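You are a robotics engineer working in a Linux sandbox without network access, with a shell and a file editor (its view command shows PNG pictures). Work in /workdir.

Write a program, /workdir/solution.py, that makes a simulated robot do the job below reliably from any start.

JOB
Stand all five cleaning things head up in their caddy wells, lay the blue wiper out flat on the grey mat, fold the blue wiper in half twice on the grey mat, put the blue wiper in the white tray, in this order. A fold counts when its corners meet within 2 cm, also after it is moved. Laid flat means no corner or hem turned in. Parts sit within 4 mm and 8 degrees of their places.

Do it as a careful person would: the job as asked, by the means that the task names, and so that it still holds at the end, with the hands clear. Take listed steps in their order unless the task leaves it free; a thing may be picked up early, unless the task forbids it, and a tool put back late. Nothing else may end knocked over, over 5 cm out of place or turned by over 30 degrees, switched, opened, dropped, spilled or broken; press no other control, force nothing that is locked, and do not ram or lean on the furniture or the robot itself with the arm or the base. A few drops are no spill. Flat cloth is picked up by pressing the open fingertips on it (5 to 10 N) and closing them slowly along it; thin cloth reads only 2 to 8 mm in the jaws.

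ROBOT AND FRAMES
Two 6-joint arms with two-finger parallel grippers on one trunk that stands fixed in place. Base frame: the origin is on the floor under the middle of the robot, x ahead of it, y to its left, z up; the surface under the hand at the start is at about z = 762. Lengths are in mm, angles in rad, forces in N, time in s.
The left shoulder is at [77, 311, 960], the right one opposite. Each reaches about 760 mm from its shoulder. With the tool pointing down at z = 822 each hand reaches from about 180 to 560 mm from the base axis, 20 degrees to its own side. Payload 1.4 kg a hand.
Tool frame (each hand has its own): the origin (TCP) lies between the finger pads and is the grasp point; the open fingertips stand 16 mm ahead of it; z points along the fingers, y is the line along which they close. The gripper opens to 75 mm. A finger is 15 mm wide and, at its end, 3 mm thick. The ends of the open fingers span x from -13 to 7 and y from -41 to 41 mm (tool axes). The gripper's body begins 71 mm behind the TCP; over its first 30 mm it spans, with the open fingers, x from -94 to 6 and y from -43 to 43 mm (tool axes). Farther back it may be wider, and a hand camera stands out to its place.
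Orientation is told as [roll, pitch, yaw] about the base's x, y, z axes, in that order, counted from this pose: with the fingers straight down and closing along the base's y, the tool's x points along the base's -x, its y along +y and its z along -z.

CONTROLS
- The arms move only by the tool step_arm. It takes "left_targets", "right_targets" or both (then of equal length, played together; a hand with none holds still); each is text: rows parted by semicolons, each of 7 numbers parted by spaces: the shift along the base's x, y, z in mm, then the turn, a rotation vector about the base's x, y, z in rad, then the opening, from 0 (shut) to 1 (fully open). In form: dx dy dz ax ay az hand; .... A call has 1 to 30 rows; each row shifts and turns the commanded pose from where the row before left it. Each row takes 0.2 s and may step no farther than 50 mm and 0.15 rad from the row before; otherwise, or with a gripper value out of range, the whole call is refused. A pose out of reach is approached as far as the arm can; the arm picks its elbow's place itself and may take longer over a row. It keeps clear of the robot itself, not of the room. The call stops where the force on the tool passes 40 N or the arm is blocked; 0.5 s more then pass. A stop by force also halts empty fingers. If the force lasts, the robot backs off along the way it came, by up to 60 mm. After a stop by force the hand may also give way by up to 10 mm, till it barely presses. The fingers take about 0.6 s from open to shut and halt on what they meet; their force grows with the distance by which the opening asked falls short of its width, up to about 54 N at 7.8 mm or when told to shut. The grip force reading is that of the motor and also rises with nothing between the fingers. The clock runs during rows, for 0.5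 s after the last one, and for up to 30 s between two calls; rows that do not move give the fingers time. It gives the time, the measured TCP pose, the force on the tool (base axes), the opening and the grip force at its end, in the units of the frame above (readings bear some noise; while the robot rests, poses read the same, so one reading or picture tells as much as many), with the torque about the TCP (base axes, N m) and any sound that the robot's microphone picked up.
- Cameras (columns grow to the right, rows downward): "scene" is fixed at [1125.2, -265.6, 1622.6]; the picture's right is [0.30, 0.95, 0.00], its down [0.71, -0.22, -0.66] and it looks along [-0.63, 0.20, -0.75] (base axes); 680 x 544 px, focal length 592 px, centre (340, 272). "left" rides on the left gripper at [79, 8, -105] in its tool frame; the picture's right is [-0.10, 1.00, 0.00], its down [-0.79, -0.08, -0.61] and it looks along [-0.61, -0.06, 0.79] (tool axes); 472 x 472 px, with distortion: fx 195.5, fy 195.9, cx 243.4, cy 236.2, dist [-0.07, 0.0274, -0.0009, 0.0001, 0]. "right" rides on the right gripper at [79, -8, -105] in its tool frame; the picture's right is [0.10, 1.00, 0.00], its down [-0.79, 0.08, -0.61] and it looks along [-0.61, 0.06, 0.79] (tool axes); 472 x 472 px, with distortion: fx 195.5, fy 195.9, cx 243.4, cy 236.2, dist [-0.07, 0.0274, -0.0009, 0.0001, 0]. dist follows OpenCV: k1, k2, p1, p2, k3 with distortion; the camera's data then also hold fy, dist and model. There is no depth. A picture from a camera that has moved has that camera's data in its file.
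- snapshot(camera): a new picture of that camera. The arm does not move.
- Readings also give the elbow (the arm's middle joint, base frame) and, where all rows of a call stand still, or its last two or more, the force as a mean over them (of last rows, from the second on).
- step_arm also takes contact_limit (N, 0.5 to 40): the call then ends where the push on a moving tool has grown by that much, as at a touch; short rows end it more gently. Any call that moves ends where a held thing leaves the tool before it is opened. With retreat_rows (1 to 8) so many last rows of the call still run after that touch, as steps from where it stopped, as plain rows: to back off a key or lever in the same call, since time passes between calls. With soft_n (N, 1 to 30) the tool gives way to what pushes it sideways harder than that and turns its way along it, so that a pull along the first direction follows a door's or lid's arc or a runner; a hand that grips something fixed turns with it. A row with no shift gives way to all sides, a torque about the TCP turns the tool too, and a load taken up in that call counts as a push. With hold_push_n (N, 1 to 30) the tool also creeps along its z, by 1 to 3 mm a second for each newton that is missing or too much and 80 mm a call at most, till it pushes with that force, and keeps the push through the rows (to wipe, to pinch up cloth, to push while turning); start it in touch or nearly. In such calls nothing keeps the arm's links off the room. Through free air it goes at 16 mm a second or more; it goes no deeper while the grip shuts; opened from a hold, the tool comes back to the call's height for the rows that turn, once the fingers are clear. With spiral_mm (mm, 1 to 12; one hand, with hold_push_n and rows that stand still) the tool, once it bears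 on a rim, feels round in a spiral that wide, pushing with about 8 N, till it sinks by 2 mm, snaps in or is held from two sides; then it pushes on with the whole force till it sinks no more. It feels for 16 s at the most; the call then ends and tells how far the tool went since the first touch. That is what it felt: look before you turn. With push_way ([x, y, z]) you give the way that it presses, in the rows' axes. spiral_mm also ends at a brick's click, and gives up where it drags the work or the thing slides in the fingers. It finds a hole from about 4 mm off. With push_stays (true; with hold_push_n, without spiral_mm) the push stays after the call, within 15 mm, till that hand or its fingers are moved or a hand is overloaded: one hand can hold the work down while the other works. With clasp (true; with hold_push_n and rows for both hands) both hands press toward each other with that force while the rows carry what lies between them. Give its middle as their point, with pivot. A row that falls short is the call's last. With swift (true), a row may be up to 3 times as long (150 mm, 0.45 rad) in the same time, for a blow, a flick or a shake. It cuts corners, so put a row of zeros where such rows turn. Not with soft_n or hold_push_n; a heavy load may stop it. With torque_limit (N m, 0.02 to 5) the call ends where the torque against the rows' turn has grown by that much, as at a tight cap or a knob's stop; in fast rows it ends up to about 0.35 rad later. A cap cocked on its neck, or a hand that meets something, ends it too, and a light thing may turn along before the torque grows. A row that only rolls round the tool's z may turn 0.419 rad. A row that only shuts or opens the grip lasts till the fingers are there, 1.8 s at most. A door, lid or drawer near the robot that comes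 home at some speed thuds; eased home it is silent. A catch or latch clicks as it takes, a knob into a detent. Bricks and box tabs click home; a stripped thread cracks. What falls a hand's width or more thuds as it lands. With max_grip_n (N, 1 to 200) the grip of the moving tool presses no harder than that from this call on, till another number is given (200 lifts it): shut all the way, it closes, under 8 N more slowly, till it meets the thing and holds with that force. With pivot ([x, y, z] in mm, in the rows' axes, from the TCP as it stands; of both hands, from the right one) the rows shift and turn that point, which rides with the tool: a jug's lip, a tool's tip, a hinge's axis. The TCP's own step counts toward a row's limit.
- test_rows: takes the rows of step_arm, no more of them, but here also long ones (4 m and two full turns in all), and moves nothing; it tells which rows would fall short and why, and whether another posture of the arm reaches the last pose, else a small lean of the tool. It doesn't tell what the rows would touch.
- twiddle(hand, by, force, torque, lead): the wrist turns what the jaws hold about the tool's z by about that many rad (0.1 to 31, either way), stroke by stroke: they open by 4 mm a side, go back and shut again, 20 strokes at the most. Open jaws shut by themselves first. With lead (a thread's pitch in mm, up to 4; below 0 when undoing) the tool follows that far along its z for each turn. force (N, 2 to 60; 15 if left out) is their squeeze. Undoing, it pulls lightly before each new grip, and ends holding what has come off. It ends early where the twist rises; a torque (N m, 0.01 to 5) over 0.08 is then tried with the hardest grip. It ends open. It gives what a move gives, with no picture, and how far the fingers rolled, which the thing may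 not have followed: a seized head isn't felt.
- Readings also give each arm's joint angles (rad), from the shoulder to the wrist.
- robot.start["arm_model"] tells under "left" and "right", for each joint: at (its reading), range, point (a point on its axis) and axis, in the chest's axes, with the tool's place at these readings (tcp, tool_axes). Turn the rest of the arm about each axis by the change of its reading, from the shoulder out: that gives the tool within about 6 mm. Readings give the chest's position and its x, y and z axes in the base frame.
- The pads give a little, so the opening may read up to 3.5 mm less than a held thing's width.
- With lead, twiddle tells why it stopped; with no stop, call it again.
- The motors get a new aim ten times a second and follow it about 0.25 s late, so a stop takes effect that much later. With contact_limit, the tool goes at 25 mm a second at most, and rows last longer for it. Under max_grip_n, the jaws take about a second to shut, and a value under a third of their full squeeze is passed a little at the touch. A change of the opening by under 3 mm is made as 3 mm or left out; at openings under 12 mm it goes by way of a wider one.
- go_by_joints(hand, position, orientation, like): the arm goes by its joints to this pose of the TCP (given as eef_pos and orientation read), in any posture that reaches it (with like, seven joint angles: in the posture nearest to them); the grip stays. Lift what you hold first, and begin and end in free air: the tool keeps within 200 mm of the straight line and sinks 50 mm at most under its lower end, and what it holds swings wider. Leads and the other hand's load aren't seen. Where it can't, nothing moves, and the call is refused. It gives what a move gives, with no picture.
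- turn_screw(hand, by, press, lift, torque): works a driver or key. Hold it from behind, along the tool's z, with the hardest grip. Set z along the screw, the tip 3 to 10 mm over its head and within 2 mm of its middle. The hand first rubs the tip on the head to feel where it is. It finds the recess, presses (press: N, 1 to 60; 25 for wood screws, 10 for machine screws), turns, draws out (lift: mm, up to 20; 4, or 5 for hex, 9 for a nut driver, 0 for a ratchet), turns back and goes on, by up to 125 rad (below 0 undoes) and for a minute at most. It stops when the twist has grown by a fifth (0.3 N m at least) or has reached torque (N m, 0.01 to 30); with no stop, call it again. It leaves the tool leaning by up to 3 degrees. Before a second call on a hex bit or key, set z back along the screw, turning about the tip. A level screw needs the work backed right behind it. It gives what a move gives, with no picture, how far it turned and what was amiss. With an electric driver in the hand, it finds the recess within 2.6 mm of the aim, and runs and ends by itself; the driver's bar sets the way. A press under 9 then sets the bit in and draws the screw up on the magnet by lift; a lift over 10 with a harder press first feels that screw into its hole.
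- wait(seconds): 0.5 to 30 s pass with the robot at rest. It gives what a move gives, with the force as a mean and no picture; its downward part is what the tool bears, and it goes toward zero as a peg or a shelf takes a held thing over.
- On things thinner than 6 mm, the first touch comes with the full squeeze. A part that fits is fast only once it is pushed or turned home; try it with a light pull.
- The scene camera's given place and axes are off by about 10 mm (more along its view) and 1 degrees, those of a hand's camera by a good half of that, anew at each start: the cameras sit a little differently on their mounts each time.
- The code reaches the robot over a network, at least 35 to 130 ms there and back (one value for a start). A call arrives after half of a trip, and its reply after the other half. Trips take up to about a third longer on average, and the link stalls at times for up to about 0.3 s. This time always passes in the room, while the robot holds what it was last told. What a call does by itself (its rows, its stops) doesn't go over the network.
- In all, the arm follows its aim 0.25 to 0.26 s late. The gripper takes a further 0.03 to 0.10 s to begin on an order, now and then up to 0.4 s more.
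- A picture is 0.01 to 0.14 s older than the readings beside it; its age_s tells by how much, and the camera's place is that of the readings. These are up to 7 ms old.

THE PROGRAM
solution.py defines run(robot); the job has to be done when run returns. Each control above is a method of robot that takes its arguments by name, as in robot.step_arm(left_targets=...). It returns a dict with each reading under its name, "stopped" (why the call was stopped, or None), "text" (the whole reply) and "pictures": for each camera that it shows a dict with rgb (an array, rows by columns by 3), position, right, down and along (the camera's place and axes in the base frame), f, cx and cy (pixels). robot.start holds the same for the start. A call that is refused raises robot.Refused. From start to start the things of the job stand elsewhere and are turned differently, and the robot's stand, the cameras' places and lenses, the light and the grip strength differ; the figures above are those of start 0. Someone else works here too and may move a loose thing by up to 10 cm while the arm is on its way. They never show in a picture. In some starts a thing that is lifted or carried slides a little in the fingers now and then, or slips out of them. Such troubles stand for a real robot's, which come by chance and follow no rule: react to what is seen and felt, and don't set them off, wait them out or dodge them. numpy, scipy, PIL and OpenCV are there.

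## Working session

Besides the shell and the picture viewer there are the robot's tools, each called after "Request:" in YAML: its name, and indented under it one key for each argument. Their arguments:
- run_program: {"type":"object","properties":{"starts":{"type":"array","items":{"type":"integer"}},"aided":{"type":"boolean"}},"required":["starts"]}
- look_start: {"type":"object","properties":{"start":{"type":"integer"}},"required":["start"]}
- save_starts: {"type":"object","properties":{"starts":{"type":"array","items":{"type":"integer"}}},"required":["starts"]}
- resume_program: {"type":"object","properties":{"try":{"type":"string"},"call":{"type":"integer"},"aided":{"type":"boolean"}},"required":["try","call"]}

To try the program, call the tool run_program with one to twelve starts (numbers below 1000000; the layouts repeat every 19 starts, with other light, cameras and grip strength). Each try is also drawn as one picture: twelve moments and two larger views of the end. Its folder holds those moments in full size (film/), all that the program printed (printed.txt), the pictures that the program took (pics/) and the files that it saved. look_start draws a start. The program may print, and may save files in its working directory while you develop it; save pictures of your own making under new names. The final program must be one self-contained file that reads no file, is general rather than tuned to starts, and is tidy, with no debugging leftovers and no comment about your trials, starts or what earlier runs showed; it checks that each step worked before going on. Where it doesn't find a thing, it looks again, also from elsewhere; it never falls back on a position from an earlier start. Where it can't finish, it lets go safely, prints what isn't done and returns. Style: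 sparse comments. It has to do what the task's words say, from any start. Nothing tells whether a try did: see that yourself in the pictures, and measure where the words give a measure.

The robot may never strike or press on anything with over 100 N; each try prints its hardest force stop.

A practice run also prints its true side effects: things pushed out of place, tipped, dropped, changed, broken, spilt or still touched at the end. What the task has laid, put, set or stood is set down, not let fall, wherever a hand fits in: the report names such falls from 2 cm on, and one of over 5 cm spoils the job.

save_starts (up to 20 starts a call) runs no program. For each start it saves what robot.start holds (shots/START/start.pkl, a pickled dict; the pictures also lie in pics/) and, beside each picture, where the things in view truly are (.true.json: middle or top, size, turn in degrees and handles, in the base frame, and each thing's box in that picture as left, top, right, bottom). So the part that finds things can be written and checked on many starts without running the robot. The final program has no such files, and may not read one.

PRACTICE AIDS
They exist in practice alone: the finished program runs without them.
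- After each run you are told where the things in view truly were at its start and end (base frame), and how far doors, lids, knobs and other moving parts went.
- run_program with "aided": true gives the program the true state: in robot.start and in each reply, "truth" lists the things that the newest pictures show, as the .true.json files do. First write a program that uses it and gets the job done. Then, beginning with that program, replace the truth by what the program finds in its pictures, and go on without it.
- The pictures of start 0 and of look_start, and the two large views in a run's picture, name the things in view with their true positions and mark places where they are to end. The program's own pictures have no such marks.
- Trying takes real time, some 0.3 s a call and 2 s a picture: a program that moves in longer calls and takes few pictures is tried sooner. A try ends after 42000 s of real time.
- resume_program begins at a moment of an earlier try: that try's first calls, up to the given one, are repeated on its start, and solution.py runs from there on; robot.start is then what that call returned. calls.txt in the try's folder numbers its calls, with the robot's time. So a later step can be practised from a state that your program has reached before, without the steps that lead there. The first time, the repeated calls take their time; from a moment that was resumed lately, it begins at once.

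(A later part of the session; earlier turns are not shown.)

```bash
cd /workdir && cat src/cloth.py
```

```text
SIDE = 294.0
# The fingertips close along `out`; with a share of 1 only the finger on that side travels.
Pinch = namedtuple("Pinch", "point out width share force tilt", defaults=(0.0, 8.5, 0.0))


def upright(yaw):
    return tool_pose((0, 0, 0), yaw)


def yaw_of(T):
    return bearing(level(T[:3, 1])) - np.pi / 2


class Wiper:
    """Spreads, folds and puts away the blue wiper."""

    def __init__(self, rig):
        self.rig, self.left, self.right = rig, rig.left, rig.right
        self.mat = rig.mat.pose[:3, 3]
        self.sheet, self.holds = None, {}
        self.random, self.doubt = np.random.default_rng(0), 0

    def survey(self, z=MAT_TOP):
        self.rig.park(*(arm for arm in self.rig.arms.values() if arm not in self.holds))
        STATE["tag"] = "survey"  #DBG
        self.sheet = Sheet(self.rig.look("scene"), [body for name, body in self.rig.solids.items() if name != "tray"], z)
        report(self)  #DBG
        return self.sheet

    def stances(self, arm, pinch, facing):
        """Ways for this hand to make the pinch, best first: cost and the poses above, at and after it."""
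        found = []
        yaws = bearing(pinch.out) + vec(-1, 1) * np.pi / 2
        for yaw in yaws if facing is None else yaws[np.cos(yaws - facing) > 0]:
            for lean in (0, 0.1, -0.1, 0.2, -0.2, 0.3, -0.3, 0.4, -0.4, 0.5, 0.6, 0.7):
                T = at_tip(pinch.point, rot(pinch.tilt * np.cross(Z, pinch.out)) @ tool_pose((0, 0, 0), yaw, lean, yaw)[:3, :3])
                poses = np.array([shifted(T, 65 * Z), T, shifted(T, -pinch.out * pinch.share * pinch.width / 2)])
                if arm.reaches(poses, 0.08).all() and arm.reaches(arm.pushing(T, -pinch.force * Z), 0) and room(arm.balls(poses, pinch.width), self.rig.solids.values()).min() > 8:
                    found.append((abs(lean) + 0.1 * abs(arm.joints_for(T)[5]), poses))
        return sorted(found, key=lambda stance: stance[0])

    def choose(self, pinches, yaws=None):
        options = [[(cost, arm, poses) for cost, poses in self.stances(arm, pinch, (yaws or {}).get(arm))] for arm, pinch in pinches.items()]
        for choice in sorted(itertools.product(*options), key=lambda choice: sum(option[0] for option in choice)):
            if len(choice) == 1 or apart(*(arm.balls(poses, 45) for _, arm, poses in choice)).min() > 22:
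                return {arm: poses for _, arm, poses in choice}
        return None

    def take(self, aim, yaws=None, radius=90):
        """Pinches the wiper up where aim(sheet) says, after a second look from just above."""
        rig, pinches = self.rig, aim(self.sheet)
        poses = self.choose(pinches, yaws)
        for _ in range(3):
            if not poses:
                raise Trouble("the hands can't get at the blue wiper")
            for arm, pinch in pinches.items():
                rig.travel(arm, poses[arm][0], pinch.width / 75)
            STATE["tag"] = "hover"  #DBG
            for arm, pinch in pinches.items():
                self.sheet.refine(rig.look(arm.side), pinch.point, radius)
            planned, pinches = pinches, aim(self.sheet)
            log("refined", [pinches[arm].point - planned[arm].point for arm in pinches])  #DBG
            poses = self.choose(pinches, {arm: yaw_of(poses[arm][1]) for arm in poses})
            if poses and all(norm(pinches[arm].point - planned[arm].point) < 25 for arm in pinches):
                return self.pinch(pinches, poses)
        raise Trouble("the blue wiper isn't where it was seen")

    def pinch(self, pinches, poses):
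        rig = self.rig
        above = {arm: shifted(poses[arm][1], 12 * Z) for arm in poses}
        rig.move(above, 20)
        rig.settle(above, 2.0, 2)
        lags = {arm: level(tip_of(arm.aim) - tip_of(above[arm])) for arm in poses}
        pushes = {arm: [shifted(arm.pushing(T, -pinch.force * Z), lags[arm]) for T in [poses[arm][1], *between(*poses[arm][1:], 7)]]
                  for arm, pinch in pinches.items()}
        self.holds.update({arm: (pinches[arm], poses[arm][2]) for arm in poses})
        rig.move({arm: [shifted(poses[arm][1], lags[arm]), pushes[arm][0]] for arm in poses}, 8)
        STATE["tag"] = "pressed"; [(rig.look(arm.side), log("pressed", arm.side, arm.tip - pinches[arm].point, arm.force)) for arm in poses]  #DBG
        for rows in (7, 2, 2):
            closing = {arm: np.linspace(arm.opening, 0, rows + 1)[1:] for arm in poses}
            if rig.play({arm: path[-rows:] for arm, path in pushes.items()}, closing):
                break
        rig.grip({arm: 0.0 for arm in poses})
        rig.move({arm: shifted(poses[arm][2], 25 * Z) for arm in poses}, 12)
        STATE["tag"] = "lifted"; [(rig.look(arm.side), log("lifted", arm.side, "GAP", arm.gap)) for arm in poses]  #DBG
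        self.check_holds()

    def check_holds(self):
        if any(arm.gap < 0.5 for arm in self.holds):
            raise Trouble("the fingers don't hold the blue wiper")

    def route(self, goals, speed=20, square=False, starts=None):
        return {arm: leaned(arm, path, square) for arm, path in self.rig.plan(goals, speed, starts).items()}

    def carry(self, goals, speed=20, square=False):
        paths = self.route(goals, speed, square)
        if not self.rig.allows(paths, -4):
            raise Trouble("there is no room to carry the blue wiper")
        if not self.rig.play(paths):
            raise Trouble("the arms were stopped with the blue wiper")
        self.check_holds()

    def first_allowed(self, options, square=False, margin=10):
        """The first of these lists of poses that the arms can follow."""
        for goals in options:
            if self.rig.allows(self.route(goals, 45, square, {arm: poses[0] for arm, poses in goals.items()}), margin):
                return goals
        raise Trouble("there is no room to lay the blue wiper down")

    def unpinch(self, force=4.0):
        """Opens the fingers along the surface, which draws the pleat between them flat again."""
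        rig, paths, openings = self.rig, {}, {}
        for arm, (pinch, taken) in self.holds.items():
            out = unit(level(arm.aim[:3, :3] @ taken[:3, :3].T @ pinch.out))
            down = shifted(arm.aim, (pinch.point[2] - tip_of(arm.aim)[2]) * Z)
            paths[arm] = [arm.pushing(shifted(down, out * pinch.share * pinch.width * k / 16), -force * Z) for k in (0, 0, *range(9))]
            openings[arm] = np.r_[0, 0, np.linspace(0, pinch.width / 75, 9)]
        rig.play(paths, openings)
        STATE["tag"] = "opened"; [rig.look(arm.side) for arm in paths]  #DBG
        self.withdraw()

    def withdraw(self):
        self.rig.play(self.route({arm: shifted(arm.aim, 60 * Z) for arm in self.holds}, 15))
        self.holds = {}

    def let_go(self):
        """Lowers whatever the hands still hold and opens them."""
        if self.holds:
            holding = [arm for arm in self.holds if arm.gap > 0.5]
            for rest in (10, 40, 90) * bool(holding):
                paths = self.route({arm: shifted(arm.aim, (MAT_TOP + rest - arm.tip[2]) * Z) for arm in holding}, 25)
                if self.rig.allows(paths, 0):
                    self.rig.play(paths)
                    break
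            self.rig.grip({arm: 0.5 for arm in self.holds}, 3)
            self.withdraw()

    def tighten(self, square, slack=14):
        """Moves the hands apart until the cloth between them is taut; gives their distance."""
        for _ in range(14):
            way = unit(level(self.left.tip - self.right.tip))
            self.carry({arm: shifted(arm.aim, way * arm.sign * 8) for arm in self.holds}, square=square)
            span = norm(self.left.tip - self.right.tip)
            if norm(tip_of(self.left.aim) - tip_of(self.right.aim)) - span > slack:
                break
        log("span %.0f" % span, self.left.force, self.right.force)  #DBG
        return span

    @staticmethod
    def at_corner(corner):
        return Pinch(corner.point + 34 * corner.inward, np.cross(Z, corner.inward), 50)

    def trail_out(self):
        """Lifts the wiper by a tip with the right hand and trails it to the right; the corner opposite lies bare at the left."""
        arm = self.right
        tips = sorted(self.sheet.corners, key=lambda corner: 25 * corner.angle - corner.point[1] + self.random.normal(0, self.doubt))
        for tip in tips:
            yaws = {arm: bearing(-tip.inward)}
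            if self.choose({arm: self.at_corner(tip)}, yaws):
                break
        judge(self, "drag", tip.point)  #DBG
        self.take(lambda sheet: {arm: self.at_corner(sheet.corner_near(tip.point))}, yaws)
        first = min(self.mat[1] + 110, 120)
        steps = ((-160, 370, 0.0), (0, 370, -0.5), (-60, 320, -0.7), (-340, 40, -1.2), (-380, 20, -1.2), (-440, 12, -1.2))
        trail = self.first_allowed({arm: [arm.aim, shifted(arm.aim, 120 * Z)]
                                    + [at_tip(vec(self.mat[0] - back, first - less + y, MAT_TOP + z), upright(yaw)) for y, z, yaw in steps]}
                                   for less in (0, 30, 60) for back in (80, 110, 50))
        self.carry(trail, 25)

    def lay(self, way, yaws, square):
        """Hangs the wiper taut between the hands and draws it down on the mat, going ahead (1) or back (-1)."""
        poses = lambda spots, span: {arm: [at_tip(spot + arm.sign * span / 2 * Y, upright(yaws[arm])) for spot in spots] for arm in yaws}
        span, middle = norm(self.left.tip - self.right.tip), vec(400, self.mat[1] - 15, MAT_TOP)
        rises = (poses([middle + vec(dx, 0, z), middle + 320 * Z], span) for z in (200, 120) for dx in (0, 50, -50))
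        rise = self.first_allowed(({arm: [arm.aim, shifted(arm.aim, 50 * Z), *path] for arm, path in rise.items()} for rise in rises), square, 0)
        self.carry(rise, 25, square)
        span = self.tighten(square)
        STATE["tag"] = "hang"; self.rig.look("scene")  #DBG
        shifts = ((0, 0), (15, 0), (-15, 0), (0, -15), (30, 0), (-30, 0), (-15, -25), (15, -25), (0, -50))
        steps = lambda drag: ((SIDE + drag, SIDE + 12), (drag + 20, 40), (drag - 20, 20), (0, 6))
        lays = self.first_allowed((poses([self.place(dx, dy) + vec(way * (SIDE / 2 - 10 - back), 0, z) for back, z in steps(drag)], span)
                                   for drag in (80, 55) for dx, dy in shifts), square, 5)
        self.carry(lays, 20, square)
        STATE["tag"] = "down"; self.rig.look("scene")  #DBG
        self.unpinch()

    def lay_triangle(self):
        """Hangs the wiper by opposite corners, which lays it doubled with a third corner bare."""
        self.trail_out()
        tip = max(self.survey().corners, key=lambda corner: corner.point[1] - 15 * corner.angle)
        judge(self, "tip", tip.point)  #DBG
        self.take(lambda sheet: {self.left: self.at_corner(sheet.corner_near(tip.point))})
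        turn = np.pi / 2 - bearing(self.left.tip - self.right.tip)
        self.lay(-1, {self.right: -1.1, self.left: np.clip(wrap(yaw_of(self.left.aim) + turn), -1.9, 1.1)}, False)

    def place(self, dx=0, dy=0):
        """Where on the mat the wiper is to lie: within easy reach, and away from the caddy."""
        caddy = self.rig.solids["caddy"]
        crowded = caddy.gap(self.mat + np.outer(np.linspace(-150, 150, 7), X) + vec(0, SIDE / 2, 10)).min() < 110
        return self.mat + vec(np.clip(430 - self.mat[0], -15, 15) + dx, (-18 if crowded else np.clip(-self.mat[1], -12, 12)) + dy, 0)

    def pair(self, first, second):
        """Pinches at two points that close along the line between them."""
        right, left = sorted((first, second), key=lambda point: point[1])
        share = np.clip((norm(left - right) - 165) / 45, 0, 1)
        return {self.right: Pinch(right, unit(right - left), 45, share), self.left: Pinch(left, unit(left - right), 45, share)}

    def at_hem(self, sheet, first, second):
        """Pinches on the edge between two corners, which follow each other counter-clockwise."""
        first, second = (sheet.corner_near(point).point for point in (first, second))
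        along = unit(second - first)
        edges = [sheet.edge_point(point, np.cross(along, Z)) for point in (first + 31 * along, second - 31 * along)]
        return self.pair(*(edge + 11 * np.cross(Z, along) for edge in edges))

    def can_pinch(self, pinches):
        return self.choose(pinches, dict.fromkeys(pinches, 0.0)) is not None

    def hems(self, trailed, doubled):
        """Pairs of corners that may be the ends of a hem, the likeliest first. What trailed farthest is a true corner."""
        sheet, found = self.sheet, []
        for a, b in itertools.permutations(sheet.corners, 2):
            along, edge = b.point - a.point, sheet.stretch(a.index, b.index)
            bulge = np.cross(edge - a.point, unit(along))[:, 2]
            if 200 < norm(along) < SIDE + 30 and len(edge) * sheet.CELL < 1.4 * norm(along) and abs(unit(along)[1]) > 0.4:
                lags = (sheet.ring @ trailed).max() - np.array([a.point, b.point]) @ trailed
                cost = (abs(norm(along) - SIDE) / 50 + bulge.max() / 15 - bulge.min() / 40 + lags.min() / 30 + lags.max() / 200
                        + sum(max(0, corner.angle - 1.7) for corner in (a, b)) * 2 + doubled * (along[0] > 0))
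                found.append((cost, a.point, b.point))
        return sorted(found, key=lambda hem: hem[0])

    def on_mat(self, margin=0):
        return (np.abs(apply(inv(self.rig.mat.pose), self.sheet.ring)[:, :2]) < MAT_HALF - margin).all()

    def lies_flat(self):
        size, shape = self.sheet.misfit(SIDE, SIDE)
        return size < 10 and shape < 12 and self.on_mat()

    def lay_square(self, trailed, doubled):
        """Lays the wiper by the hem that trailed; gives the side that trails now."""
        log("hems", [(round(float(h[0]), 1), h[1][:2], h[2][:2]) for h in self.hems(trailed, doubled)[:3]])  #DBG
        for _, first, second in self.hems(trailed, doubled):
            if self.can_pinch(self.at_hem(self.sheet, first, second)):
                judge(self, "hem", first, second)  #DBG
                yaws = {self.right: 0.0, self.left: 0.0}
                self.take(lambda sheet: self.at_hem(sheet, first, second), yaws)
                way = np.sign(second[1] - first[1])
                self.lay(way, yaws, True)
                return -way * X
        return None

    def spread(self, trailed=None, lays=0):
        for _ in range(STATE.get("steps", 6)):
            self.survey()
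            if self.lies_flat() and not STATE.get("go on"):
                return
            checkpoint(self.rig, "spread", trailed=trailed, lays=lays)  #DBG
            try:
                if trailed is None or lays > 3:
                    self.lay_triangle()
                    trailed, lays = X, 0
                else:
                    trailed, lays = self.lay_square(trailed, not lays), lays + 1
            except Trouble as trouble:
                log("TROUBLE", trouble, why())  #DBG
                trailed = None if self.holds else trailed
                self.let_go()
            self.doubt = 60
        self.survey()
        raise Trouble("the blue wiper could not be laid flat")
```

```bash
cd /workdir && cat src/rig.py src/arm.py src/space.py
```

```text
class Trouble(Exception):
    """Something that the current step can't cope with."""


def between(A, B, count):
    twist = twist_between(A, B)
    return [nudged(A, twist * (k + 1) / count) for k in range(count)]


def steps_for(A, B, speed):
    twist = twist_between(A, B)
    return max(1, int(np.ceil(max(norm(twist[:3]) / speed, norm(twist[3:]) * 335 / speed))))


def find_square(view, colour, half, z):
    """Pose of the level rectangle of this colour that stands out best from the table, with its score."""
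    cell, best = 6.0, (-1.0, None)
    ticks = np.arange(-150, 151) * cell
    for yaw in np.radians(np.arange(-45, 45, 5)):
        frame = pose((450, 0, z), rot(yaw * Z))
        points = apply(frame, np.stack(np.meshgrid(ticks, ticks, [0], indexing="ij"), -1)[:, :, 0])
        own, table = (view.evidence(points, name)[0] for name in (colour, "table"))
        inner, outer = (tuple(np.round(2 * (np.array(half)[::-1] + more) / cell).astype(int) | 1) for more in (-3, 20))
        total = lambda image, size: cv2.boxFilter(image, -1, size, normalize=False, borderType=cv2.BORDER_CONSTANT)
        ring = (total(table - own, outer) - total(table - own, inner)) / (np.prod(outer) - np.prod(inner))
        score = (total(own - table, inner) / np.prod(inner) + ring) / 2
        at = np.unravel_index(score.argmax(), score.shape)
        if score[at] > best[0]:
            best = (float(score[at]), pose(points[at], frame[:3, :3]))
    return best


class Rig:
    """The robot: motion in true poses, and pictures with true camera poses."""

    def __init__(self, robot):
        self.robot = robot
        self.arms = {side: Arm(robot.start, side) for side in SIDES}
        self.left, self.right = self.arms["left"], self.arms["right"]
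        self.gains = {camera: vec(1.06, 1, 1) for camera in ("scene", *SIDES)}
        self.scene_pose = self.mat = None
        self.solids = {}
        self.reply = robot.start

    def other(self, arm):
        return self.right if arm is self.left else self.left

    def note(self, reply):
        self.reply = reply
        for arm in self.arms.values():
            arm.take(reply)

    def wait(self, seconds):
        self.note(self.robot.wait(seconds=seconds))

    def play(self, paths, openings=None, **options):
        """Plays one row for each true pose; False if the robot stopped or fell short."""
        count = max(len(path) for path in paths.values())
        commands, grips = {}, {}
        for arm, path in paths.items():
            path = np.array(list(path) + [path[-1]] * (count - len(path)))
            joints = arm.joints_for(path)
            if (arm.chain.margin(joints) < min(-0.03, arm.chain.margin(arm.joints) - 0.03)).any():
                raise Trouble(f"a move lies beyond the {arm.side} arm's reach")
            commands[arm] = arm.chain.forward(joints)
            grips[arm] = np.broadcast_to((openings or {}).get(arm, arm.opening), count)
        rows = {arm: [] for arm in paths}
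        for k in range(count):
            before = {arm: commands[arm][k - 1] if k else arm.command for arm in paths}
            parts = max(steps_for(before[arm], commands[arm][k], 49) for arm in paths)
            for arm in paths:
                twist = twist_between(before[arm], commands[arm][k]) / parts
                twist[np.abs(twist) < vec(*[0.02] * 3, *[1e-4] * 3)] = 0
                rows[arm] += [np.r_[twist, grips[arm][k]]] * parts
        for first in range(0, len(rows[arm]), 30):
            batch = {arm: rows[arm][first:first + 30] for arm in paths}
            text = {arm.side + "_targets": ";".join(" ".join(f"{v:.5f}" for v in row) for row in batch[arm]) for arm in paths}
            self.note(self.robot.step_arm(**text, **options))
            stopped = self.reply["stopped"] or any("out of reach" in key for key in self.reply)
            for arm in paths:
                arm.opening = batch[arm][-1][6]
                for row in batch[arm]:
                    arm.command = nudged(arm.command, row[:6])
                if stopped or "hold_push_n" in options or "soft_n" in options:
                    arm.command = arm.reading
                if stopped and np.ptp(grips[arm]):
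                    arm.opening = min(1.0, arm.gap / 75)
            if stopped:
                log("stopped", self.reply["stopped"], [self.reply[key] for key in self.reply if "out of reach" in key])  #DBG
                return False
        return True

    def plan(self, goals, speed=40, starts=None):
        """Straight moves, together, through one pose or a list of poses for each arm."""
        stops = {arm: [starts[arm] if starts else arm.aim, *np.reshape(goal, (-1, 4, 4))] for arm, goal in goals.items()}
        paths = {arm: [] for arm in goals}
        for k in range(1, len(next(iter(stops.values())))):
            count = max(steps_for(way[k - 1], way[k], speed) for way in stops.values())
            for arm, way in stops.items():
                paths[arm] += between(way[k - 1], way[k], count)
        return paths

    def move(self, goals, speed=40, openings=None, **options):
        return self.play(self.plan(goals, speed), openings, **options)

    def clearance(self, paths, gap=None, skip=()):
        """For each row, the least distance of the moving arms from the things, the trunk and each other."""
        solids = [body for name, body in self.solids.items() if name not in skip]
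        balls = {arm: arm.balls(paths[arm], gap) if arm in paths else arm.balls([arm.aim]) for arm in self.arms.values()}
        return np.min([apart(*balls.values()) - 10] + [room(balls[arm], solids) for arm in paths], 0)

    def allows(self, paths, margin=6, **options):
        STATE["asked"] = (self, paths, options)  #DBG
        return all(arm.reaches(path, 0.02).all() for arm, path in paths.items()) and self.clearance(paths, **options).min() > margin

    def travel(self, arm, goal, opening=None):
        """Swings the arm to a pose, over or round what is in the way."""
        if arm.tip[2] < TABLE + 35:
            self.play({arm: leaned(arm, between(arm.aim, shifted(arm.aim, 60 * Z), 3))})
        start, gap = arm.aim, max(arm.gap, 75 * (opening or 0))
        lowest = lambda path: np.min((lambda centres, radii: centres[..., 2] - radii)(*arm.balls(path, gap)), -1)
        floor = min(TABLE + 80, lowest([start, goal]).min() - 3)
        ends = self.clearance({arm: [start, goal]}, gap).min()
        raised = lambda T, z, aside=0: leaned(arm, shifted(T, vec(0, aside * arm.sign, max(0, z - T[2, 3]))))[0]
        ways = [[]] + [[raised(start, z, aside), raised(goal, z, aside)] for aside in (0, 70) for z in (860, 920, 980, 1040)]
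        ways += [[raised(start, z), self.rest_pose(arm), raised(goal, z)] for z in (920, 1020)]
        for margin in (min(25, ends - 3), min(8, ends - 5)):
            for way in ways:
                stops = [start, *way, goal]
                path = np.concatenate([self.joint_path(arm, a, b) for a, b in zip(stops, stops[1:])])
                if self.allows({arm: path}, margin, gap=gap) and lowest(path).min() > floor:
                    if self.play({arm: path}, None if opening is None else {arm: opening}):
                        return
                    raise Trouble(f"the {arm.side} arm was stopped on its way")
        raise Trouble(f"there is no free way for the {arm.side} arm")

    def settle(self, goals, within=1.2, tries=3):
        """Aims beyond the goals by what the joints' friction holds the tools back."""
        for _ in range(tries):
            misses = {arm: level(tip_of(goal) - arm.tip) for arm, goal in goals.items()}
            aims = {arm: [shifted(arm.aim, miss)] for arm, miss in misses.items() if within < norm(miss) < 15}
            if not aims:
                break
            self.play(aims)

    def joint_path(self, arm, start, goal, speed=42):
        first, last = arm.joints_for(np.array([start, goal]))
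        rough = arm.tool_at(np.linspace(first, last, 7))
        count = max(steps_for(a, b, speed / 6) for a, b in zip(rough, rough[1:]))
        return arm.tool_at(np.linspace(first, last, count + 1)[1:])

    def grip(self, openings, rows=1, **options):
        still = {arm: [arm.aim] * rows for arm in openings}
        ramps = {arm: np.linspace(arm.opening, value, rows + 1)[1:] for arm, value in openings.items()}
        return self.play(still, ramps, **options)

    def look(self, camera, picture=None):
        picture = picture or self.robot.snapshot(camera=camera)["pictures"][camera]
        view = View(picture, self.gains[camera])
        view.name = camera
        if camera in self.arms:
            arm = self.arms[camera]
            view.pose = arm.pose @ arm.true_mount()
            for way in (-1, 1):
                view.cover(apply(arm.pose, finger_corners(arm.gap, way)))
        elif self.scene_pose is not None:
            view.pose = self.scene_pose
        for arm in self.arms.values():
            if arm.side != camera and self.scene_pose is not None:
                view.cover_balls(*arm.balls(arm.pose))
        record(self, view, picture)  #DBG
        return view

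    def balance(self, view):
        ticks = np.linspace(-0.9, 0.9, 25)
        points = apply(self.mat.pose, np.stack(np.meshgrid(*np.outer(MAT_HALF, ticks), [0]), -1).reshape(-1, 3))
        pixels = view.project(points)
        colours = view.sample(pixels[view.shows(pixels)])
        colours = colours[likeness(colours, "white") > 0.1]
        if len(colours) > 40:
            grey = np.median(colours, 0)
            self.gains[view.name] = self.gains[view.name] * (140 if view.name == "scene" else grey[1]) / grey

    def find_mat(self):
        """Finds the mat, which then is the landmark for all cameras."""
        view = self.look("scene")
        score, place = find_square(view, "white", MAT_HALF, MAT_TOP)
        self.mat = Body(MAT, place, spread_of((15, 15, 0.01), (0.001, 0.001, 4)))
        self.balance(view)
        view = self.look("scene")
        view.spread = spread_of(10, 0.7)
        align([view], [self.mat], (14, 8, 4, 2, 2))
        self.mat.spread, self.scene_pose = None, view.pose
        return score > 0.3 and self.mat.share > 0.5

    def learn(self, arm):
        """Takes a picture with the hand's camera and improves the arm's model from the mat in it."""
        view = self.look(arm.side)
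        self.register(arm, view)
        return view

    def register(self, arm, view):
        view.spread = arm.camera_spread(arm.joints)
        doubt = np.sqrt(np.diag(view.spread))
        reach = min(40, 3 + 2 * doubt[:3].max() + 450 * doubt[3:].max())
        told = view.pose
        if not arm.sightings:
            view.pose = shifted(told, self.mat.pose[:3, 3] - find_square(view, "white", MAT_HALF, MAT_TOP)[1][:3, 3])
        align([view], [self.mat], [r for r in (40, 28, 18, 12, 8, 5) if r <= 1.4 * reach] + [3, 2, 2])
        view.spread = None
        log("register", arm.side, "reach %.0f found %.0f share %.2f" % (reach, self.mat.found, self.mat.share),  #DBG
            twist_between(told, view.pose) * vec(1, 1, 1, 57.3, 57.3, 57.3))  #DBG
        if self.mat.found < 50 or self.mat.share < 0.45:
            view.pose = told
            return False
        if not self.left.sightings + self.right.sightings:
            # The hand knows its place better than the scene camera knows the mat's.
            shift = (arm.reading - view.pose @ inv(arm.mount))[:3, 3] * vec(1, 1, 0)
            view.pose, self.mat.pose, self.scene_pose = (shifted(T, shift) for T in (view.pose, self.mat.pose, self.scene_pose))
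        arm.add_sighting(view, arm.joints)
        arm.calibrate()
        return True

    def calibrate(self, arm):
        """Shows the mat to the hand's camera from several postures."""
        centre, side = self.mat.pose[:3, 3], arm.sign
        looks = [(-20, 20, 235, 0.0, 0.15, 0.0), (10, 110, 200, -0.9, 0.3, -0.6), (30, -40, 180, 0.7, 0.35, 0.0),
                 (110, 90, 190, -1.5, 0.55, 0.0), (-70, 120, 170, -0.5, 0.5, -1.6), (-60, 10, 240, 0.2, 0.55, 0.2),
                 (-40, 170, 230, -1.3, 0.3, 1.0)]
        for x, y, z, yaw, lean, way in looks:
            place = centre + vec(x, y * side, z)
            place[0] = max(place[0], 350)
            for back in range(0, 200, 20):
                goal = tool_pose(place - back * unit((place - arm.chain.base) * vec(1, 1, 0)), yaw * side, lean, way * side)
                if arm.reaches(goal, 0.08):
                    self.play({arm: self.joint_path(arm, arm.aim, goal)}, {arm: 1.0})
                    self.wait(0.5)
                    view = self.look(arm.side)
                    if self.register(arm, view):
                        if len(arm.sightings) == 1:
                            self.balance(view)
                        arm.add_fingertips(view)
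                    break
        if len(arm.sightings) < 3:
            raise Trouble(f"the {arm.side} hand's camera could not be calibrated on the mat")
        arm.calibrate()

    def rest_pose(self, arm):
        return tool_pose((270, 440 * arm.sign, 1010), 0.5 * arm.sign, 0.15, 0.6 * arm.sign)

    def park(self, *arms):
        for arm in arms or sorted(self.arms.values(), key=lambda arm: arm.tip[0]):
            if norm(twist_between(arm.aim, self.rest_pose(arm))) > 5:
                self.travel(arm, self.rest_pose(arm))
FINGERTIP, TIP = vec(5.1, 39.1, 16.0), vec(2, 0, 15)
# A finger is a triangular plate. Along the tool's z: its far edge and its half thickness.
FINGER = [(13.5, -9, 2), (8, -13, 2.5), (1, -19, 3.2), (-7, -26, 4.2), (-16, -35, 5.6), (-27, -48, 7.7),
          (-40, -66, 10.2), (-58, -94, 13.5)]


def hand_balls(gap):
    """Balls (x, y, z, radius) that fill the hand, in the tool frame."""
    balls = [(x, way * (gap / 2 + r), z, r) for z, edge, r in FINGER for way in (-1, 1)
             for x in np.linspace(edge + r, 7 - r, 5)]
    balls += [(x, y, -87, 18) for x in (-82, -57, -32, -8) for y in (-28, 0, 28)]
    balls += [(-44, 0, z, 31) for z in (-110, -140, -170, -200)]
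    return np.array(balls + [(5, 0, -123, 7), (25, 0, -123, 7), (45, 0, -123, 7), (81, 0, -121, 23)], float)


def finger_corners(gap, way):
    """Corners of a solid a little larger than one finger, in the tool frame."""
    sections = [(17.5, -6, 2)] + FINGER
    return np.array([(x, way * (gap / 2 + y), z) for z, edge, r in sections for x in (edge - 1, 9) for y in (-2, 2 * r + 2)])


class Arm:
    """One arm, with a model of how its true pose departs from the readings, learned from its camera."""

    # Joint offsets, base shift and turn, camera shift and turn, sag, play.
    USUAL = np.r_[np.zeros(10), np.radians(-0.6), np.zeros(7), np.radians([0.05, 0.08, 0.4, 0.21, 0.17])]
    DOUBT = np.r_[np.radians([0.5, 0.5, 0.8, 4, 3, 4]), 18, 10, 4, np.radians([0.25, 0.6, 1.2]),
                  4, 4, 9, np.radians([0.45] * 3), np.radians([0.03, 0.06, 0.2, 0.15, 0.12])]
    STIFFNESS = vec(80, 80, 80, 10, 10, 10)

    def __init__(self, start, side):
        self.side, self.sign = side, 1 if side == "left" else -1
        self.chain = Chain(start, side)
        self.error, self.doubt = self.USUAL.copy(), np.diag(self.DOUBT ** 2)
        self.sightings, self.tips = [], []
        self.opening = 1.0
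        self.take(start)
        self.command = self.reading
        self.mount = inv(self.reading) @ View(start["pictures"][side]).told
        self.calibrate()

    def take(self, reply):
        get = lambda key: np.array(reply[f"{self.side}_{key}"], float)
        self.reading = pose(get("eef_pos"), Rotation.from_euler("xyz", get("orientation")).as_matrix() @ TOOL_DOWN)
        self.joints = self.chain.inverse(self.reading)
        self.force, self.gap, self.squeeze = get("contact_force"), float(get("finger_gap")), float(get("finger_force"))

    def slack(self, q, error):
        loads = self.chain.loads(q)
        slack = error[:6] + loads * np.r_[0, error[18:21], 0, 0]
        return slack + np.tanh(loads * 10) * np.r_[0, 0, 0, error[21:23], 0]

    def footing(self, error):
        return nudged(pose(self.chain.base), error[6:12]) @ pose(-self.chain.base)

    def tool_at(self, q, error=None):
        error = self.error if error is None else error
        return self.footing(error) @ self.chain.forward(q + self.slack(q, error))

    def true_mount(self, error=None):
        return self.mount @ nudged(np.eye(4), (self.error if error is None else error)[12:18])

    def joints_for(self, T):
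        q = self.chain.inverse(inv(self.footing(self.error)) @ T)
        return q - self.slack(q - self.slack(q, self.error), self.error)

    def pushing(self, T, force):
        """The aim at which the soft joints make the tool, held up at T, push with this force."""
        q = self.joints_for(T)
        tool, points, axes = self.chain.frames(q)
        torques = (np.cross(apply(tool, TIP) - points, force) * axes).sum(1) / 1000
        return self.tool_at(q + torques / self.STIFFNESS)

    def reaches(self, T, margin=0.04):
        return self.chain.margin(self.joints_for(np.asarray(T))) > margin

    def balls(self, T, gap=None):
        """Centres and radii of balls that fill the hand and the arm at tool poses T."""
        hand = hand_balls(self.gap if gap is None else gap)
        T = np.asarray(T)
        points = self.chain.frames(self.joints_for(T))[1]
        links = [points[..., j, :] * (1 - f) + points[..., j + 1, :] * f for j in (1, 2) for f in (0.2, 0.4, 0.6, 0.8, 1)]
        links = np.stack(links + [points[..., 4, :], points[..., 0, :]], -2) + self.error[6:9]
        centres = hand[:, :3] @ np.swapaxes(T[..., :3, :3], -1, -2) + T[..., None, :3, 3]
        return np.concatenate([centres, links], -2), np.r_[hand[:, 3], [44] * 10, 52, 50]

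    @property
    def pose(self):
        return self.tool_at(self.joints)

    @property
    def aim(self):
        return self.tool_at(self.chain.inverse(self.command))

    @property
    def tip(self):
        return apply(self.pose, TIP)

    def camera_spread(self, q):
        camera = lambda error: self.tool_at(q, error) @ self.true_mount(error)
        now = camera(self.error)
        J = np.array([twist_between(now, camera(self.error + step)) for step in np.diag(self.DOUBT) * 0.01]).T
        J /= self.DOUBT * 0.01
        return J @ self.doubt @ J.T + spread_of(0.7, 0.15)

    def add_sighting(self, view, q):
        noise = spread_of(0.4, 0.1)
        values, vectors = np.linalg.eigh(view.info @ np.linalg.inv(np.eye(6) + noise @ view.info))
        self.sightings.append((q, view.pose, (vectors * np.sqrt(np.maximum(values, 0))).T))

    def add_fingertips(self, view):
        """Measures the points of the open fingers where they stand against the mat."""
        for way in (-1, 1):
            point = FINGERTIP * vec(1, way, 1)
            u, v = np.round(view.pixels(apply(inv(self.true_mount()), point))).astype(int)
            patch = view.image[v - 24:v + 25, u - 22:u + 23].mean(2)
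            dark = cv2.resize(patch, None, fx=4, fy=4, interpolation=cv2.INTER_CUBIC) < 0.68 * np.median(patch[:8])
            rows = np.flatnonzero(dark.any(1))
            if len(rows) and 8 < rows[0] < 170 and np.median(view.map("mat")[v - 24:v + 4, u - 22:u + 23]) > 0.7:
                columns = np.nonzero(dark[rows[0]:rows[0] + 8])[1]
                if np.ptp(columns) < 32:
                    apex = (vec(columns.mean(), rows[0] - 0.5) + 0.5) / 4 - 0.5 + (u - 22, v - 24)
                    self.tips.append((point, apex, view.pixels))

    def calibrate(self):
        # In the middle of its field the grasp point is read nearly right, however the hand is tilted.
        middle = tool_pose((400, 280 * self.sign, 850))
        blank = (self.chain.inverse(middle), np.eye(4), np.zeros((6, 6)))
        q, seen, roots = (np.array(column) for column in zip(blank, *self.sightings))

        def misses(scaled):
            error = self.USUAL + scaled * self.DOUBT
            mount, tools = self.true_mount(error), self.tool_at(q, error)
            cameras = tools @ mount
            turn = Rotation.from_matrix(cameras[:, :3, :3] @ seen[:, :3, :3].transpose(0, 2, 1)).as_rotvec()
            twist = np.c_[cameras[:, :3, 3] - seen[:, :3, 3], turn]
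            tips = [(pixels(apply(inv(mount), point)) - apex) / 0.6 for point, apex, pixels in self.tips]
            return np.r_[(roots @ twist[..., None]).ravel(), np.ravel(tips), (tools[0] - middle)[:3, 3] / 6, scaled]

        first = (self.error - self.USUAL) / self.DOUBT
        fit = optimize.least_squares(misses, first, loss="soft_l1", f_scale=2.5, max_nfev=15)
        self.error = self.USUAL + fit.x * self.DOUBT
        self.doubt = np.linalg.inv(fit.jac.T @ fit.jac + 0.1 * np.eye(len(first))) * np.outer(self.DOUBT, self.DOUBT)
def apart(first, second):
    """Least distance between two arms' balls, for each of their poses."""
    (a, ra), (b, rb) = ((centres[..., radii > 3.5, :], radii[radii > 3.5]) for centres, radii in (first, second))
    squares = (a ** 2).sum(-1)[..., None] + (b ** 2).sum(-1)[..., None, :] - 2 * a @ np.swapaxes(b, -1, -2)
    return (np.sqrt(np.maximum(squares, 0)) - ra[:, None] - rb).min((-1, -2))


def room(balls, solids):
    """Least distance of the balls from the robot's trunk and these bodies, for each pose."""
    centres, radii = balls
    gaps = [(BEAM.gap(centres[..., :-12, :]) - radii[:-12]).min(-1) - 8]
    for solid in solids:
        near = np.linalg.norm(centres - solid.pose[:3, 3], axis=-1) < radii + solid.shape.length + solid.shape.radius + 40
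        gap = np.full(near.shape, 200.0)
        gap[near] = solid.gap(centres[near])
        gaps.append((gap - radii).min(-1))
    return np.min(gaps, 0)


def level(v):
    return np.asarray(v) * vec(1, 1, 0)


def tip_of(T):
    return T[..., :3, :3] @ TIP + T[..., :3, 3]


def at_tip(tip, R):
    """Tool poses of orientation R that have the fingertips at this point."""
    place = tip - R[..., :3, :3] @ TIP
    T = np.zeros(place.shape[:-1] + (4, 4))
    T[..., :3, :3], T[..., :3, 3], T[..., 3, 3] = R[..., :3, :3], place, 1
    return T


def leaned(arm, path, square=False):
    """The poses, leaned outward no more than the arm's reach asks; if square, only about the line of the fingertips."""
    path = np.reshape(path, (-1, 4, 4))
    tips = tip_of(path)
    axes = -path[:, :3, 1] if square else np.cross(unit(level(tips - arm.chain.base)), Z)

    def by(leans):
        turned = Rotation.from_rotvec((axes * leans[..., None]).reshape(-1, 3)).as_matrix()
        return at_tip(tips, turned.reshape(leans.shape + (3, 3)) @ path[:, :3, :3])

    leans = np.arange(0, 1.5, 0.05)
    margins = arm.chain.margin(arm.joints_for(by(np.tile(leans[:, None], len(path)))))
    least = leans[(np.minimum(margins, 0.1) - leans[:, None] * 1e-3).argmax(0)]
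    if len(path) > 2:
        least[:-1] = ndimage.uniform_filter1d(ndimage.maximum_filter1d(least, 3), 3)[:-1]
    return by(least)
```

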